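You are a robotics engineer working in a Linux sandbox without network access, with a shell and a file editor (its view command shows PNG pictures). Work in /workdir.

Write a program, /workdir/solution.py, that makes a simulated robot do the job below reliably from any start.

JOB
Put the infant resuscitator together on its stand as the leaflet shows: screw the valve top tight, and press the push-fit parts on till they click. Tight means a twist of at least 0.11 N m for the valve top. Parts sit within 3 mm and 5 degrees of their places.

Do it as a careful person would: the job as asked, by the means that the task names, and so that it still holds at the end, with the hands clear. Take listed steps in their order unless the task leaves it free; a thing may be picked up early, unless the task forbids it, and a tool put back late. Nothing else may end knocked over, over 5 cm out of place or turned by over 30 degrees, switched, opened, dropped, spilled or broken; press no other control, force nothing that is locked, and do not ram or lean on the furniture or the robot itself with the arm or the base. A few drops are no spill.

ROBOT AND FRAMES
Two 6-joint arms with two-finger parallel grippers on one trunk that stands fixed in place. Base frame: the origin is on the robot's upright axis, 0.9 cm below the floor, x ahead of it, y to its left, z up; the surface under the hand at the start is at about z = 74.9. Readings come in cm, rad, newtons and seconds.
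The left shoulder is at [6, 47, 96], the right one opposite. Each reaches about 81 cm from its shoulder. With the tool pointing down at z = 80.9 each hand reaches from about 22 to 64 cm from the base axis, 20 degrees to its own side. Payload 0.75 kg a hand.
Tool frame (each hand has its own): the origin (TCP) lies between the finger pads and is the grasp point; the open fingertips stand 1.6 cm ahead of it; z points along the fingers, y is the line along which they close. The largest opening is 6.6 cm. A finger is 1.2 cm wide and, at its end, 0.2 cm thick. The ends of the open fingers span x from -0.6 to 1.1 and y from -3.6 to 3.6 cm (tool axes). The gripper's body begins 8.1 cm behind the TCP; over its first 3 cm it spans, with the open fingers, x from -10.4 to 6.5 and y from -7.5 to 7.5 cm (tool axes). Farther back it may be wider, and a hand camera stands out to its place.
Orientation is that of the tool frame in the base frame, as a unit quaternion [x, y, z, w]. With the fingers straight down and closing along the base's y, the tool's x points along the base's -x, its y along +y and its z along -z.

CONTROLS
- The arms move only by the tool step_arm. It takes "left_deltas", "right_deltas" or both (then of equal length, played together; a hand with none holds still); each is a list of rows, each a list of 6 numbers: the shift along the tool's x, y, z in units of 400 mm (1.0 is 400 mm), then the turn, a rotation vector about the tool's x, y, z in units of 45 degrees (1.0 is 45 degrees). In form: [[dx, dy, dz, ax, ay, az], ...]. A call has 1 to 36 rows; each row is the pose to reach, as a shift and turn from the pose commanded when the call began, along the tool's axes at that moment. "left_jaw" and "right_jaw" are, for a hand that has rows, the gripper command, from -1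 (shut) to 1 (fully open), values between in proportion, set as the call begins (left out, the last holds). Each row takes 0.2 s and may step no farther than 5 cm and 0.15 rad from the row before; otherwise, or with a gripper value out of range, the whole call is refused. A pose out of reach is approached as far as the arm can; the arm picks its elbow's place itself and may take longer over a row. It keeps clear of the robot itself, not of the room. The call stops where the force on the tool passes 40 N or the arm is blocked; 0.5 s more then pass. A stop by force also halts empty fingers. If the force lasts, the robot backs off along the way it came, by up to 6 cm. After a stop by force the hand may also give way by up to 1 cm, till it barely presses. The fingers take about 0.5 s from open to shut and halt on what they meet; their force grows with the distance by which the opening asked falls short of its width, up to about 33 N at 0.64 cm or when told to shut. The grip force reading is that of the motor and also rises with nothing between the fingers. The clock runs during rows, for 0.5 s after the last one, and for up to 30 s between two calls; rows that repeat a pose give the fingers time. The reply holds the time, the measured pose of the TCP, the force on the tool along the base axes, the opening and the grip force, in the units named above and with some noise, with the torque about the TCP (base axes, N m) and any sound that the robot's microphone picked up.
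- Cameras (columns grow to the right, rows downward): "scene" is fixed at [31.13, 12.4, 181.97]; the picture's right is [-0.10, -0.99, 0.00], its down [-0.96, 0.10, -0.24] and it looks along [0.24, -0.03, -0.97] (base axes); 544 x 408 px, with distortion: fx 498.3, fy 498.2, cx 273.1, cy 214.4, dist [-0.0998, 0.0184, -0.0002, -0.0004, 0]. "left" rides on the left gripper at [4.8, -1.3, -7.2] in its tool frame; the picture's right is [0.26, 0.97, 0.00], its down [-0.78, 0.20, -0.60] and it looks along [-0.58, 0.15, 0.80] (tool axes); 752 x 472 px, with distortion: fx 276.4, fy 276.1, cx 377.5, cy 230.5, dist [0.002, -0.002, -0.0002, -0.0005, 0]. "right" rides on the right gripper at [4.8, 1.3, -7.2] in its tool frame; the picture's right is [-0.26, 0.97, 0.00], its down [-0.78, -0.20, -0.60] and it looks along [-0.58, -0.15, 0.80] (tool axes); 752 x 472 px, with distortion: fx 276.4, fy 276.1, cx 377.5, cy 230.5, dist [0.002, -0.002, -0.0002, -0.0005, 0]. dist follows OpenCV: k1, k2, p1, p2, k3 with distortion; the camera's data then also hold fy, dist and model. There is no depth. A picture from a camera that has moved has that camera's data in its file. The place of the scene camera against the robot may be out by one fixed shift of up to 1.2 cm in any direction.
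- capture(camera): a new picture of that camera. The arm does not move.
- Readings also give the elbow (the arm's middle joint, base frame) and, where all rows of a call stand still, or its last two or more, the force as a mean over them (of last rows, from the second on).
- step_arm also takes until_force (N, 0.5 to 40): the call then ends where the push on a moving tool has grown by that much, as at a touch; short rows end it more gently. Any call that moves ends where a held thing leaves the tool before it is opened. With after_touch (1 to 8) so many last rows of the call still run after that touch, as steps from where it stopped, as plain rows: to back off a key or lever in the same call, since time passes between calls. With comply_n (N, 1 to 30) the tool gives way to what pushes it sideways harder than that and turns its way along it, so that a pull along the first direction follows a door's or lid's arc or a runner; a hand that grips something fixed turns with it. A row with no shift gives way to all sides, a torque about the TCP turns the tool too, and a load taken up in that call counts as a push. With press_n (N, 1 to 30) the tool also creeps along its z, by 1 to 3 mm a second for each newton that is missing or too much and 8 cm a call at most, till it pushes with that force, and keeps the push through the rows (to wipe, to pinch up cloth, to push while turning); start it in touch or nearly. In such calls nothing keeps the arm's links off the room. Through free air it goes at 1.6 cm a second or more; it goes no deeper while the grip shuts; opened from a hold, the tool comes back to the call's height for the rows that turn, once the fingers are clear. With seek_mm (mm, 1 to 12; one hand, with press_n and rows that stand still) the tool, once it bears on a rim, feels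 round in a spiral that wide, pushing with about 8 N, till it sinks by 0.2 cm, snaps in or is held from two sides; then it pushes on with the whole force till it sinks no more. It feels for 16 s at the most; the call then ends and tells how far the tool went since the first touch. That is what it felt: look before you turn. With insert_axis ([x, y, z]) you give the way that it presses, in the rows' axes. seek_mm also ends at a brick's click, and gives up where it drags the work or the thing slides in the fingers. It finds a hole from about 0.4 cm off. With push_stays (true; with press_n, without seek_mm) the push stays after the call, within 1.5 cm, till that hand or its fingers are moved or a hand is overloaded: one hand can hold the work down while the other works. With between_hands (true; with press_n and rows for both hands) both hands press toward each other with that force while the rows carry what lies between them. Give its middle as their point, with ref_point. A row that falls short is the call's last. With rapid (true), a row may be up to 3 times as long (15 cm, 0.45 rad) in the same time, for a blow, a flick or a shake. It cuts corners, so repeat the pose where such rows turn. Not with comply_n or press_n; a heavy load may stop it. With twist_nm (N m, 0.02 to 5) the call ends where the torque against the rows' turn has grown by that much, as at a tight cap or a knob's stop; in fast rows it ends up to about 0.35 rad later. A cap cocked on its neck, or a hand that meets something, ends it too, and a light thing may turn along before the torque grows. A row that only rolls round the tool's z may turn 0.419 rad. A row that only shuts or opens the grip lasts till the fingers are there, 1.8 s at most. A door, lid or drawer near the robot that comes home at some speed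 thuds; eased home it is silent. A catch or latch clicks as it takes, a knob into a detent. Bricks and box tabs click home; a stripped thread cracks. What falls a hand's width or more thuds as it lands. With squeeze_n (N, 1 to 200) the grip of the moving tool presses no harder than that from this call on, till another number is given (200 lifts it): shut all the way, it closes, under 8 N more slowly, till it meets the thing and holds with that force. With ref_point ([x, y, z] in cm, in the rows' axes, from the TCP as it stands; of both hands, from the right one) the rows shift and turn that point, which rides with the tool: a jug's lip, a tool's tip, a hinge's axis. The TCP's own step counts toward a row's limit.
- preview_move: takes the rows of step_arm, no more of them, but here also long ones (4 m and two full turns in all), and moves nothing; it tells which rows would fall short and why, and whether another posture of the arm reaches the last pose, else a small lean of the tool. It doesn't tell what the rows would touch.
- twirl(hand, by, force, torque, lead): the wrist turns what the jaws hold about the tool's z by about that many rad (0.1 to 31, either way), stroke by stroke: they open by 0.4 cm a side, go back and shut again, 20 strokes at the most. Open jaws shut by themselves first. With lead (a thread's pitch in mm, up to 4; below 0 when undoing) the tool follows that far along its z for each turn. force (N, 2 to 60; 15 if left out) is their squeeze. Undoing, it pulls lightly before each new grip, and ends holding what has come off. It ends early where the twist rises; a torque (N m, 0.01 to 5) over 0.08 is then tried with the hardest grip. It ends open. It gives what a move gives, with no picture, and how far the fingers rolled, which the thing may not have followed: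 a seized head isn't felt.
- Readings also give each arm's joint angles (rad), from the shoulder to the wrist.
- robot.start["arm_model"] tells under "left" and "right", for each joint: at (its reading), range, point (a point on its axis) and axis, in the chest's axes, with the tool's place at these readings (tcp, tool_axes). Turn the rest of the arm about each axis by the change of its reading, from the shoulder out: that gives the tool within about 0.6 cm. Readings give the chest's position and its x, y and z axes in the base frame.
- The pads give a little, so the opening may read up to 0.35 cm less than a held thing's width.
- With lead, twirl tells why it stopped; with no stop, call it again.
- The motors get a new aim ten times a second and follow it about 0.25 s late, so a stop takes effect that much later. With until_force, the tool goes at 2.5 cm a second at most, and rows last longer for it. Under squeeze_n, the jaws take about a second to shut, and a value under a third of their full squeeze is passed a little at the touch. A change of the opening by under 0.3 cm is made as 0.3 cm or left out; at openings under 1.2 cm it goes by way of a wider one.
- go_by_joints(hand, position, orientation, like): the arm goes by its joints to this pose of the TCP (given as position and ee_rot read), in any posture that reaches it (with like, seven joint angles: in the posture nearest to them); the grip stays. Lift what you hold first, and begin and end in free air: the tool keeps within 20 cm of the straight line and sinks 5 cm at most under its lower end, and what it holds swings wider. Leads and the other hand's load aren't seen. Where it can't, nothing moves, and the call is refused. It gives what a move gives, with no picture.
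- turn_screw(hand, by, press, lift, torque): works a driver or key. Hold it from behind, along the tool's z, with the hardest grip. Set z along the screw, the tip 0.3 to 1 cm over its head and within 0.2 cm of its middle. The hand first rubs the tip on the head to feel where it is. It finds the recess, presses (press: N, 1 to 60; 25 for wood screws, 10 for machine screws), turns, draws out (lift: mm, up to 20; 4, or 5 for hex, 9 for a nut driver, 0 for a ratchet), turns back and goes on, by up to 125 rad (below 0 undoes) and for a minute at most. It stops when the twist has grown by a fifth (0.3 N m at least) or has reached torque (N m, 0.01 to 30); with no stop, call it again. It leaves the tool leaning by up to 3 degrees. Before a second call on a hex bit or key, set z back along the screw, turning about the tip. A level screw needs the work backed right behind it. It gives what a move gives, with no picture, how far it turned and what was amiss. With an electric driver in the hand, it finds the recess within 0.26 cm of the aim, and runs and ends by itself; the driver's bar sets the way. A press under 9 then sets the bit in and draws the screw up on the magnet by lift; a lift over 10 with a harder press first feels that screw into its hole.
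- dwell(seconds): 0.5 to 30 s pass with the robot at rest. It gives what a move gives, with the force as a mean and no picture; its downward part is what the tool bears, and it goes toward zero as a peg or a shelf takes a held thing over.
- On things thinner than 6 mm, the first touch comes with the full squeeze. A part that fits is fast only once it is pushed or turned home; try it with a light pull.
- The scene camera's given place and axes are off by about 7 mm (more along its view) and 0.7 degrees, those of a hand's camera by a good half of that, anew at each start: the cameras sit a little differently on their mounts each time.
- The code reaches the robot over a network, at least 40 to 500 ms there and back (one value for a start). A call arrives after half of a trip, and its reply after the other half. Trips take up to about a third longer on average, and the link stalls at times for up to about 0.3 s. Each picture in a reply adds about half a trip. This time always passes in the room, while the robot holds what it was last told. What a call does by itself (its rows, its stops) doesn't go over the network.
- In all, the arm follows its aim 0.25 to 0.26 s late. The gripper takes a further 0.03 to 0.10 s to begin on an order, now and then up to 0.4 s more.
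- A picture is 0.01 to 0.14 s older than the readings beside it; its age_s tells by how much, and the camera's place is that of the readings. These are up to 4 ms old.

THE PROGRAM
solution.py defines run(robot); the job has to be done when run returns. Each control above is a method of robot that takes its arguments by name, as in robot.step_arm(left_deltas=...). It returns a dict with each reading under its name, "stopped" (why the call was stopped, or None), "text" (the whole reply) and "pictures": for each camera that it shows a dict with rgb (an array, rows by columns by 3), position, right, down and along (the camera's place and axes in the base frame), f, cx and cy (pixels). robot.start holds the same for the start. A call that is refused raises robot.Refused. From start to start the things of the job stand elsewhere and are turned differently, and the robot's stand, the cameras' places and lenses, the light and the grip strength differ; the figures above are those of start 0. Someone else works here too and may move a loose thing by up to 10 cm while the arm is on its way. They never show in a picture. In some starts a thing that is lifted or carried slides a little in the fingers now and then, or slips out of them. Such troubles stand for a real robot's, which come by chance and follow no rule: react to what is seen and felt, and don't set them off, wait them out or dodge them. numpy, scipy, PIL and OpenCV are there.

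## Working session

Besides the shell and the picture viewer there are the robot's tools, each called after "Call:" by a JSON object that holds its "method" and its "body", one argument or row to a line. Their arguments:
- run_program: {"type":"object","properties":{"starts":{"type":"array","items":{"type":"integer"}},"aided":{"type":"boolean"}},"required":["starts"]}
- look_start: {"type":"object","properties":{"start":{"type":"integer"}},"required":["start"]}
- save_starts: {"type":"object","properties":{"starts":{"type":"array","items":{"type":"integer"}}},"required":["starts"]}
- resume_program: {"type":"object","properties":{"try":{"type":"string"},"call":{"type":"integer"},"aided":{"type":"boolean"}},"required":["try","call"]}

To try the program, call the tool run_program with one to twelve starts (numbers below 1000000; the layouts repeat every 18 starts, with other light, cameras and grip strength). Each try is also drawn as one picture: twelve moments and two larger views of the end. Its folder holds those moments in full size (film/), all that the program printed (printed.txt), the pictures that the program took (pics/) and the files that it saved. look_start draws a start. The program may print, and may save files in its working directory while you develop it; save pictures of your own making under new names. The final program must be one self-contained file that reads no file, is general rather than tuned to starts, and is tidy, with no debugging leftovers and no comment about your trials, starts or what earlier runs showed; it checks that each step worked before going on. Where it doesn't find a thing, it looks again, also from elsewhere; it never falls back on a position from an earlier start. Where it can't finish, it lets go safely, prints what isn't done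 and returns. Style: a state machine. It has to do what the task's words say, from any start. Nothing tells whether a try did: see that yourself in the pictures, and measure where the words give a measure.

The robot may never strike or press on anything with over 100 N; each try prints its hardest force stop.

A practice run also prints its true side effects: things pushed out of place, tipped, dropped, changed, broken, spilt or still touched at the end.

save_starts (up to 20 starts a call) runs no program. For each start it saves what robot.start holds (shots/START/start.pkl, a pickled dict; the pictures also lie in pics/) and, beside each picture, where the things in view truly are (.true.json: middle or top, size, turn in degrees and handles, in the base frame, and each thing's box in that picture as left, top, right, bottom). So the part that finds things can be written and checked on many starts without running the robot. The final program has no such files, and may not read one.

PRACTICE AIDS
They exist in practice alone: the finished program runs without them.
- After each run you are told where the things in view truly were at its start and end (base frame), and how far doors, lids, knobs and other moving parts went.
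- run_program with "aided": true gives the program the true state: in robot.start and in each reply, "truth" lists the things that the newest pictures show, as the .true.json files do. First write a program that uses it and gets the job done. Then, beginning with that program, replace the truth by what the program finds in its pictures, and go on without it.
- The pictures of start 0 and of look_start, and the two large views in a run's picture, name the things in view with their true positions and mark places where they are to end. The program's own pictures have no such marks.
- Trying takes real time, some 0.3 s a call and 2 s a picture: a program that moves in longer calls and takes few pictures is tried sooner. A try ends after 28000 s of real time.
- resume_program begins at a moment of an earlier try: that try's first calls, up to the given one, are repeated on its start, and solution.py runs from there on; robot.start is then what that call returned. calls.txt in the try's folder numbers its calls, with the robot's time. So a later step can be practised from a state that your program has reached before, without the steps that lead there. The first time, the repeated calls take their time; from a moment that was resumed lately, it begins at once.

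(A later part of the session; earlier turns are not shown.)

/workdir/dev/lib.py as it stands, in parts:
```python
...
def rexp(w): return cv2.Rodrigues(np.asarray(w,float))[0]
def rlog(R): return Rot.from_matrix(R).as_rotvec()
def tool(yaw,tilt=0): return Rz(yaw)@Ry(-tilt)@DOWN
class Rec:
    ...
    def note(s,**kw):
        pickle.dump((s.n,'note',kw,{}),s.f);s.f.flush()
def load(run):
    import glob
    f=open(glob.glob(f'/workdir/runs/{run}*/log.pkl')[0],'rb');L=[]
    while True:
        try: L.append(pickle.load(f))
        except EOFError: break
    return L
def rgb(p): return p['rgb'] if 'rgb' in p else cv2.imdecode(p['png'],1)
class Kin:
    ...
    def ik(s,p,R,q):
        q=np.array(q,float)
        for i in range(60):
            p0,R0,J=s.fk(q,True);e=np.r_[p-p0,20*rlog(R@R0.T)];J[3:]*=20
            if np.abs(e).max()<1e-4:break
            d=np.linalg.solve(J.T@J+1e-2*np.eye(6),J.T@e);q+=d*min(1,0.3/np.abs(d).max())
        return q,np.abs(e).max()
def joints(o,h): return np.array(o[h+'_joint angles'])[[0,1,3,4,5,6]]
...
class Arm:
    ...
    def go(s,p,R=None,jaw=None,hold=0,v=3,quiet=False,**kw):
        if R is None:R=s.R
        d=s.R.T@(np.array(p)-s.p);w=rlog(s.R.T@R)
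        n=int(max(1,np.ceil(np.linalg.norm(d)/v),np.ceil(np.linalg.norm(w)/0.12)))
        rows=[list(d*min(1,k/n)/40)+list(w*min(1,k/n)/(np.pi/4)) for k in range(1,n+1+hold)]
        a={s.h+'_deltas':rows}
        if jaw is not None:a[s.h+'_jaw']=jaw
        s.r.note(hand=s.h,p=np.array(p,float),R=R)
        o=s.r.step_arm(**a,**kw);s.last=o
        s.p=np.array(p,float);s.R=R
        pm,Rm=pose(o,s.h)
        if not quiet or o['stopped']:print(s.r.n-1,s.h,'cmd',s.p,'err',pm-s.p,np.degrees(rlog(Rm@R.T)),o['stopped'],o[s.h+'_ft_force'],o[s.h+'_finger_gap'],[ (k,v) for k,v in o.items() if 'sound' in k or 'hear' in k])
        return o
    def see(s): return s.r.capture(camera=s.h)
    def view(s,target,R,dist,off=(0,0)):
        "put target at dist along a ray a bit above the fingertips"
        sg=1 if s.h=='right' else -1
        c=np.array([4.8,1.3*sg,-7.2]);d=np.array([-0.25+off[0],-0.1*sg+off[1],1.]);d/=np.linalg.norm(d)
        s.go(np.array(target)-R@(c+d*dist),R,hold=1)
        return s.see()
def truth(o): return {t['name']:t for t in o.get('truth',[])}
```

View /workdir/view/a.png

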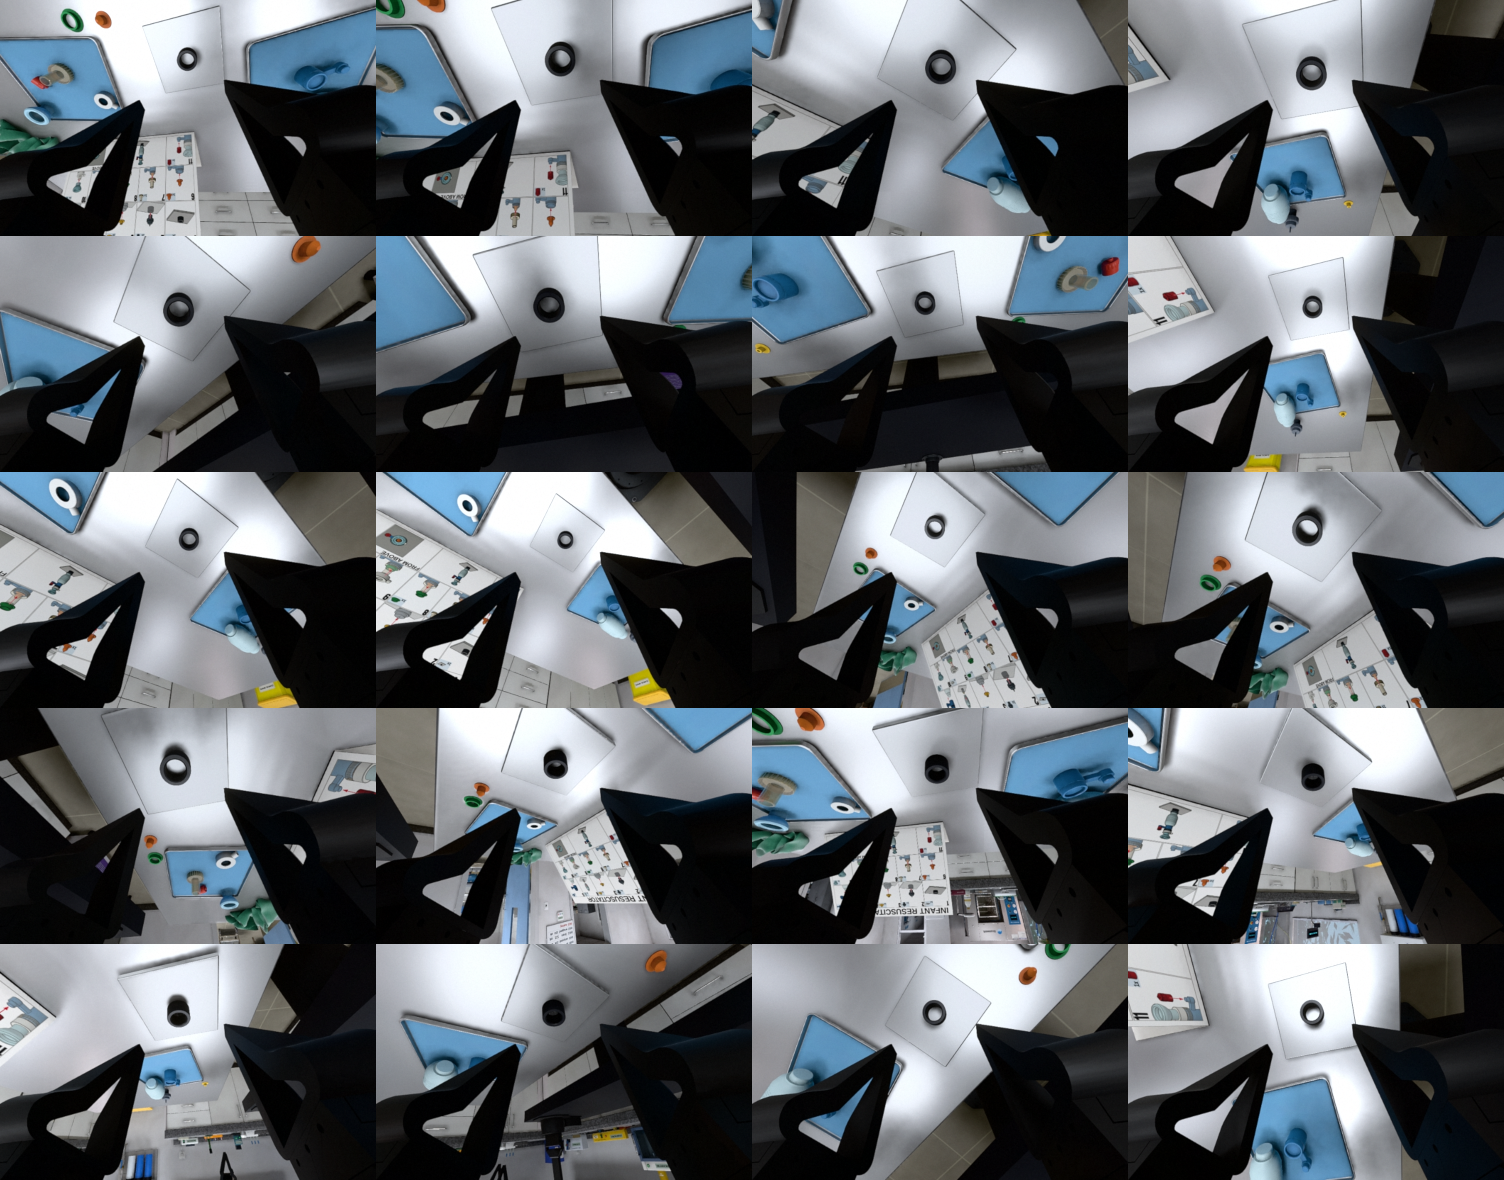

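```bash
cd /workdir && python3 - <<'E'
s=open('dev/lib.py').read()
s=s.replace("""        if R is None:R=s.R
        d=""","""        if R is None:R=s.R
        if not s.ok(p,R):
            print('unreachable',p);return None
        d=""")
s=s.replace("""    def see(s)""","""    def ok(s,p,R):
        q=joints(s.last,s.h);w=rlog(s.R.T@R)
        for t in np.linspace(0,1,12)[1:]:
            q0=q;q,e=s.k.ik(s.p+(np.array(p)-s.p)*t,s.R@rexp(w*t),q)
            if e>1e-2 or (q<s.k.rng[:,0]+.1).any() or (q>s.k.rng[:,1]-.1).any() or q[2]<0.4 or np.abs(q-q0).max()>0.8:return False
        return True
    def see(s)""")
s=s.replace("""        s.go(np.array(target)-R@(c+d*dist),R,hold=1)
        return s.see()""","""        if s.go(np.array(target)-R@(c+d*dist),R,hold=1,quiet=True): return s.see()""")
open('dev/lib.py','w').write(s)
E
cat > solution.py <<'E'
import sys; sys.path.insert(0,'/workdir/dev')
from lib import *
def run(robot):
    robot=Rec(robot)
    r=Arm(robot,'right');l=Arm(robot,'left')
    T=truth(robot.start);S=np.array(T['resuscitator stand']['centre'])
    for n in ['intake housing','intake disc','resuscitator bag','valve body']:
        C=np.array(T[n]['centre']);y0=np.degrees(np.arctan2(C[1]-47,C[0]-6))
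        d=20 if 'bag' in n else 15
        for yaw,tilt in [(-70,5),(-70,35),(0,35),(0,5),(70,5),(70,35)]:
            l.go(l.p+[0,0,max(0,90-l.p[2])],quiet=True)
            robot.note(part=n);l.view(C,tool(y0+yaw,tilt),d+(3 if n=='valve body' else 0),off=(-0.12,0))
    l.go(l.p+[0,0,10]);l.go([35,35,102],tool(0))
    for n in ['face mask','pressure limiter','valve top','exhaust diverter','membrane ring','lip valve','resuscitator stand']:
        C=np.array(T[n]['centre']);y0=np.degrees(np.arctan2(C[1]+47,C[0]-6))
        d=15
        for yaw,tilt in [(-70,0),(-70,35),(0,25),(0,-20),(70,0),(70,35)]:
            r.go(r.p+[0,0,max(0,86-r.p[2])],quiet=True)
            robot.note(part=n);r.view(C,tool(y0+yaw,tilt),d,off=(-0.12,0))
    R=tool(45)
    r.go(r.p+[0,0,8])
    r.go(S+[0,0,15],R)
    robot.note(part='friction')
    for ax in range(3):
        for sg in (1,-1,1):
            for k in range(8):
                r.go(r.p+np.eye(3)[ax]*sg*(0.1 if ax<2 else 0.25),quiet=True)
    for k in range(3): robot.dwell(seconds=3)
    r.go(S+[0,0,8],R);r.see()
    r.go(S+[0,0,1.5],R,v=1);r.see()
    o=r.go(r.p,jaw=-1,hold=4);r.see()
    r.go(r.p+[0,0,4],v=0.5,hold=3);print(truth(r.see())['resuscitator stand'])
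    r.go(r.p+[0,0,-4],v=0.5,hold=3);print(truth(r.see())['resuscitator stand'])
    r.go(r.p+[6,-4,0],v=0.5,hold=3);print(truth(r.see())['resuscitator stand'])
    r.go(r.p,jaw=1,hold=4)
    r.go(r.p+[0,0,4],v=0.5,hold=3)
    r.go(r.p+[0,0,10]);r.see()
E
```

```text
(no output)
```

Call:
{"method": "run_program", "body": {
  "starts": [1],
  "aided": true
}}

```text
start 1: the program ran to its end; ended at 356 s after 285 calls; force stops 0; side effects: none; picture: runs/005_start1/film.png
truly, at the start (base frame, cm): resuscitator stand middle [40.6, -13.4, 75.9], turned -179.0 degrees; intake housing middle [56.3, 30.0, 77.1], turned 6.0 degrees; intake disc middle [38.0, 28.2, 74.7], turned 171.0 degrees; lip valve middle [31.2, -27.8, 75.3], turned 14.0 degrees; membrane ring middle [30.1, -33.9, 74.6], turned -45.0 degrees; resuscitator bag middle [56.2, 17.0, 78.0], turned 171.0 degrees; valve body middle [48.4, 12.8, 76.9], turned 106.0 degrees; valve top middle [38.5, -42.7, 77.4], turned 137.0 degrees; exhaust diverter middle [47.2, -36.1, 75.7], turned -142.0 degrees; face mask middle [46.9, -55.2, 76.9], turned 92.0 degrees; pressure limiter middle [39.6, -49.1, 75.9], turned 27.0 degrees; valve parts tray middle [41.9, -44.3, 74.8], turned -101.0 degrees; bag parts tray middle [50.1, 11.3, 74.8], turned -85.0 degrees; resuscitator leaflet middle [71.6, -37.2, 87.3], turned -91.0 degrees
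truly, at the end (base frame, cm): resuscitator stand middle [43.8, -16.4, 75.9], turned -175.0 degrees; intake housing middle [56.3, 30.0, 77.1], turned 6.0 degrees; intake disc middle [38.0, 28.2, 74.7], turned 171.0 degrees; lip valve middle [31.2, -27.8, 75.3], turned 14.0 degrees; membrane ring middle [30.1, -33.9, 74.6], turned -45.0 degrees; resuscitator bag middle [56.2, 17.0, 78.0], turned 171.0 degrees; valve body middle [48.4, 12.8, 76.9], turned 106.0 degrees; valve top middle [38.5, -42.7, 77.4], turned 137.0 degrees; exhaust diverter middle [47.2, -36.1, 75.7], turned -142.0 degrees; face mask middle [46.9, -55.2, 76.9], turned 92.0 degrees; pressure limiter middle [39.6, -49.1, 75.9], turned 27.0 degrees; valve parts tray middle [41.9, -44.3, 74.8], turned -101.0 degrees; resuscitator leaflet middle [71.6, -37.2, 87.3], turned -91.0 degrees; bag parts tray middle [50.1, 11.3, 74.8], turned -85.0 degrees
unreachable [34.31 30.25 80.06]
71 left cmd [42.88  9.03 93.96] err [-0.1  -0.07 -1.11] [ 0.77  0.83 -0.28] None [2.1, -2.8, -6.6] 6.59 []
72 left cmd [ 35.  35. 102.] err [ 0.41 -0.15 -0.09] [-0.57  0.23  0.11] None [9.5, -4.5, 1.3] 6.59 []
unreachable [ 36.39 -48.8   81.91]
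unreachable [ 27.22 -35.35  80.61]
unreachable [ 28.58 -29.67  81.31]
193 right cmd [ 42.23 -17.29  89.26] err [-0.19 -0.17 -1.29] [-0.65  1.12 -0.13] None [0.7, 0.8, -6.8] 6.59 []
194 right cmd [ 40.6 -13.4  90.9] err [ 0.06 -0.24  0.09] [-0.17 -0.19  0.18] None [-8.8, -9.3, -1.3] 6.59 []
270 right cmd [ 40.6 -13.4  83.9] err [0.29 0.08 0.47] [ 0.03 -0.36  0.13] None [1.0, 1.2, 4.2] 6.59 []
272 right cmd [ 40.6 -13.4  77.4] err [0.33 0.09 0.49] [ 0.07 -0.47  0.18] None [1.3, 1.6, 4.3] 6.59 []
274 right cmd [ 40.6 -13.4  77.4] err [0.03 0.38 0.42] [ 0.19 -0.17  0.18] None [-1.6, -0.8, 7.0] 3.91 []
276 right cmd [ 40.6 -13.4  81.4] err [-0.72 -0.87 -3.32] [-2.69  2.61 -1.57] None [13.7, 13.2, -27.6] 3.86 []
{'name': 'resuscitator stand', 'centre': [39.9, -14.7, 75.9], 'size': [14.4, 14.4, 3.6], 'yaw': -178.0, 'tilt': 0, 'foot_top_z': [74.1, 77.7]}
278 right cmd [ 40.6 -13.4  77.4] err [-0.25 -0.49  0.5 ] [-1.16  1.01 -0.18] None [-6.3, -6.4, 12.8] 3.86 []
{'name': 'resuscitator stand', 'centre': [40.2, -14.5, 75.9], 'size': [14.4, 14.4, 3.6], 'yaw': -177.0, 'tilt': 0, 'foot_top_z': [74.1, 77.7]}
280 right cmd [ 46.6 -17.4  77.4] err [-2.35  2.31 -0.41] [0.   1.49 1.92] None [-15.5, -3.0, 0.6] 3.86 []
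{'name': 'resuscitator stand', 'centre': [43.6, -16.2, 75.9], 'size': [14.4, 14.4, 3.6], 'yaw': -175.0, 'tilt': 0, 'foot_top_z': [74.1, 77.7]}
282 right cmd [ 46.6 -17.4  77.4] err [-1.23  1.27 -0.24] [-0.08  1.08  1.16] None [-15.1, -5.0, -0.3] 6.59 []
283 right cmd [ 46.6 -17.4  81.4] err [-0.24 -0.48 -1.38] [-1.1   1.16 -0.18] None [0.8, 0.5, -6.9] 6.55 []
284 right cmd [ 46.6 -17.4  91.4] err [-0.05 -0.34 -1.45] [-1.1   1.16  0.03] None [1.0, 0.4, -6.0] 6.55 []
```

```bash
cd /workdir/dev; cat >> lib.py <<'E'
def camR(p): return Rot.from_matrix(np.array([p['right'],p['down'],p['along']]).T).as_matrix()
def proj(p,X,R=None,c=None):
    R=camR(p) if R is None else R;c=p['position'] if c is None else c
    Y=(np.asarray(X,float)-c)@R;x=Y[...,0]/Y[...,2];y=Y[...,1]/Y[...,2];k1,k2,p1,p2,k3=p['dist'];r2=x*x+y*y;g=1+k1*r2+k2*r2*r2
    return np.stack([p['f']*(x*g+2*p1*x*y+p2*(r2+2*x*x))+p['cx'],p['fy']*(y*g+p1*(r2+2*y*y)+2*p2*x*y)+p['cy']],-1)
def crop(im,c,h,size):
    s=size/(2*h);M=np.array([[s,0,size/2-c[0]*s],[0,s,size/2-c[1]*s]]);return cv2.warpAffine(im,M,(size,size),flags=cv2.INTER_CUBIC),M
def sheet(ims,n,name):
    ims=list(ims)
    while len(ims)%n: ims.append(ims[0]*0)
    cv2.imwrite('/workdir/view/'+name+'.png',np.vstack([np.hstack(ims[i:i+n]) for i in range(0,len(ims),n)])[...,::-1])
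E
python3 -c "
from lib import *
L=load('005');T=truth(L[0][3])
V={}
for n,name,kw,o in L:
    if name=='note' and 'part' in kw: part=kw['part']
    if name=='capture' and part in T:
        p=list(o['pictures'].values())[0];C=np.array(T[part]['centre']);c=proj(p,C);h=(max(T[part]['size'])*.6+1)*276/np.linalg.norm(C-p['position'])*1.15
        V.setdefault(part,[]).append(crop(rgb(p),c,h,280)[0][::-1,::-1])
ims=[]
for k,v in V.items(): ims+=v+[v[0]*0]*(6-len(v))
sheet(ims[:30],6,'a');sheet(ims[30:],6,'b')
"
```

```text
(no output)
```

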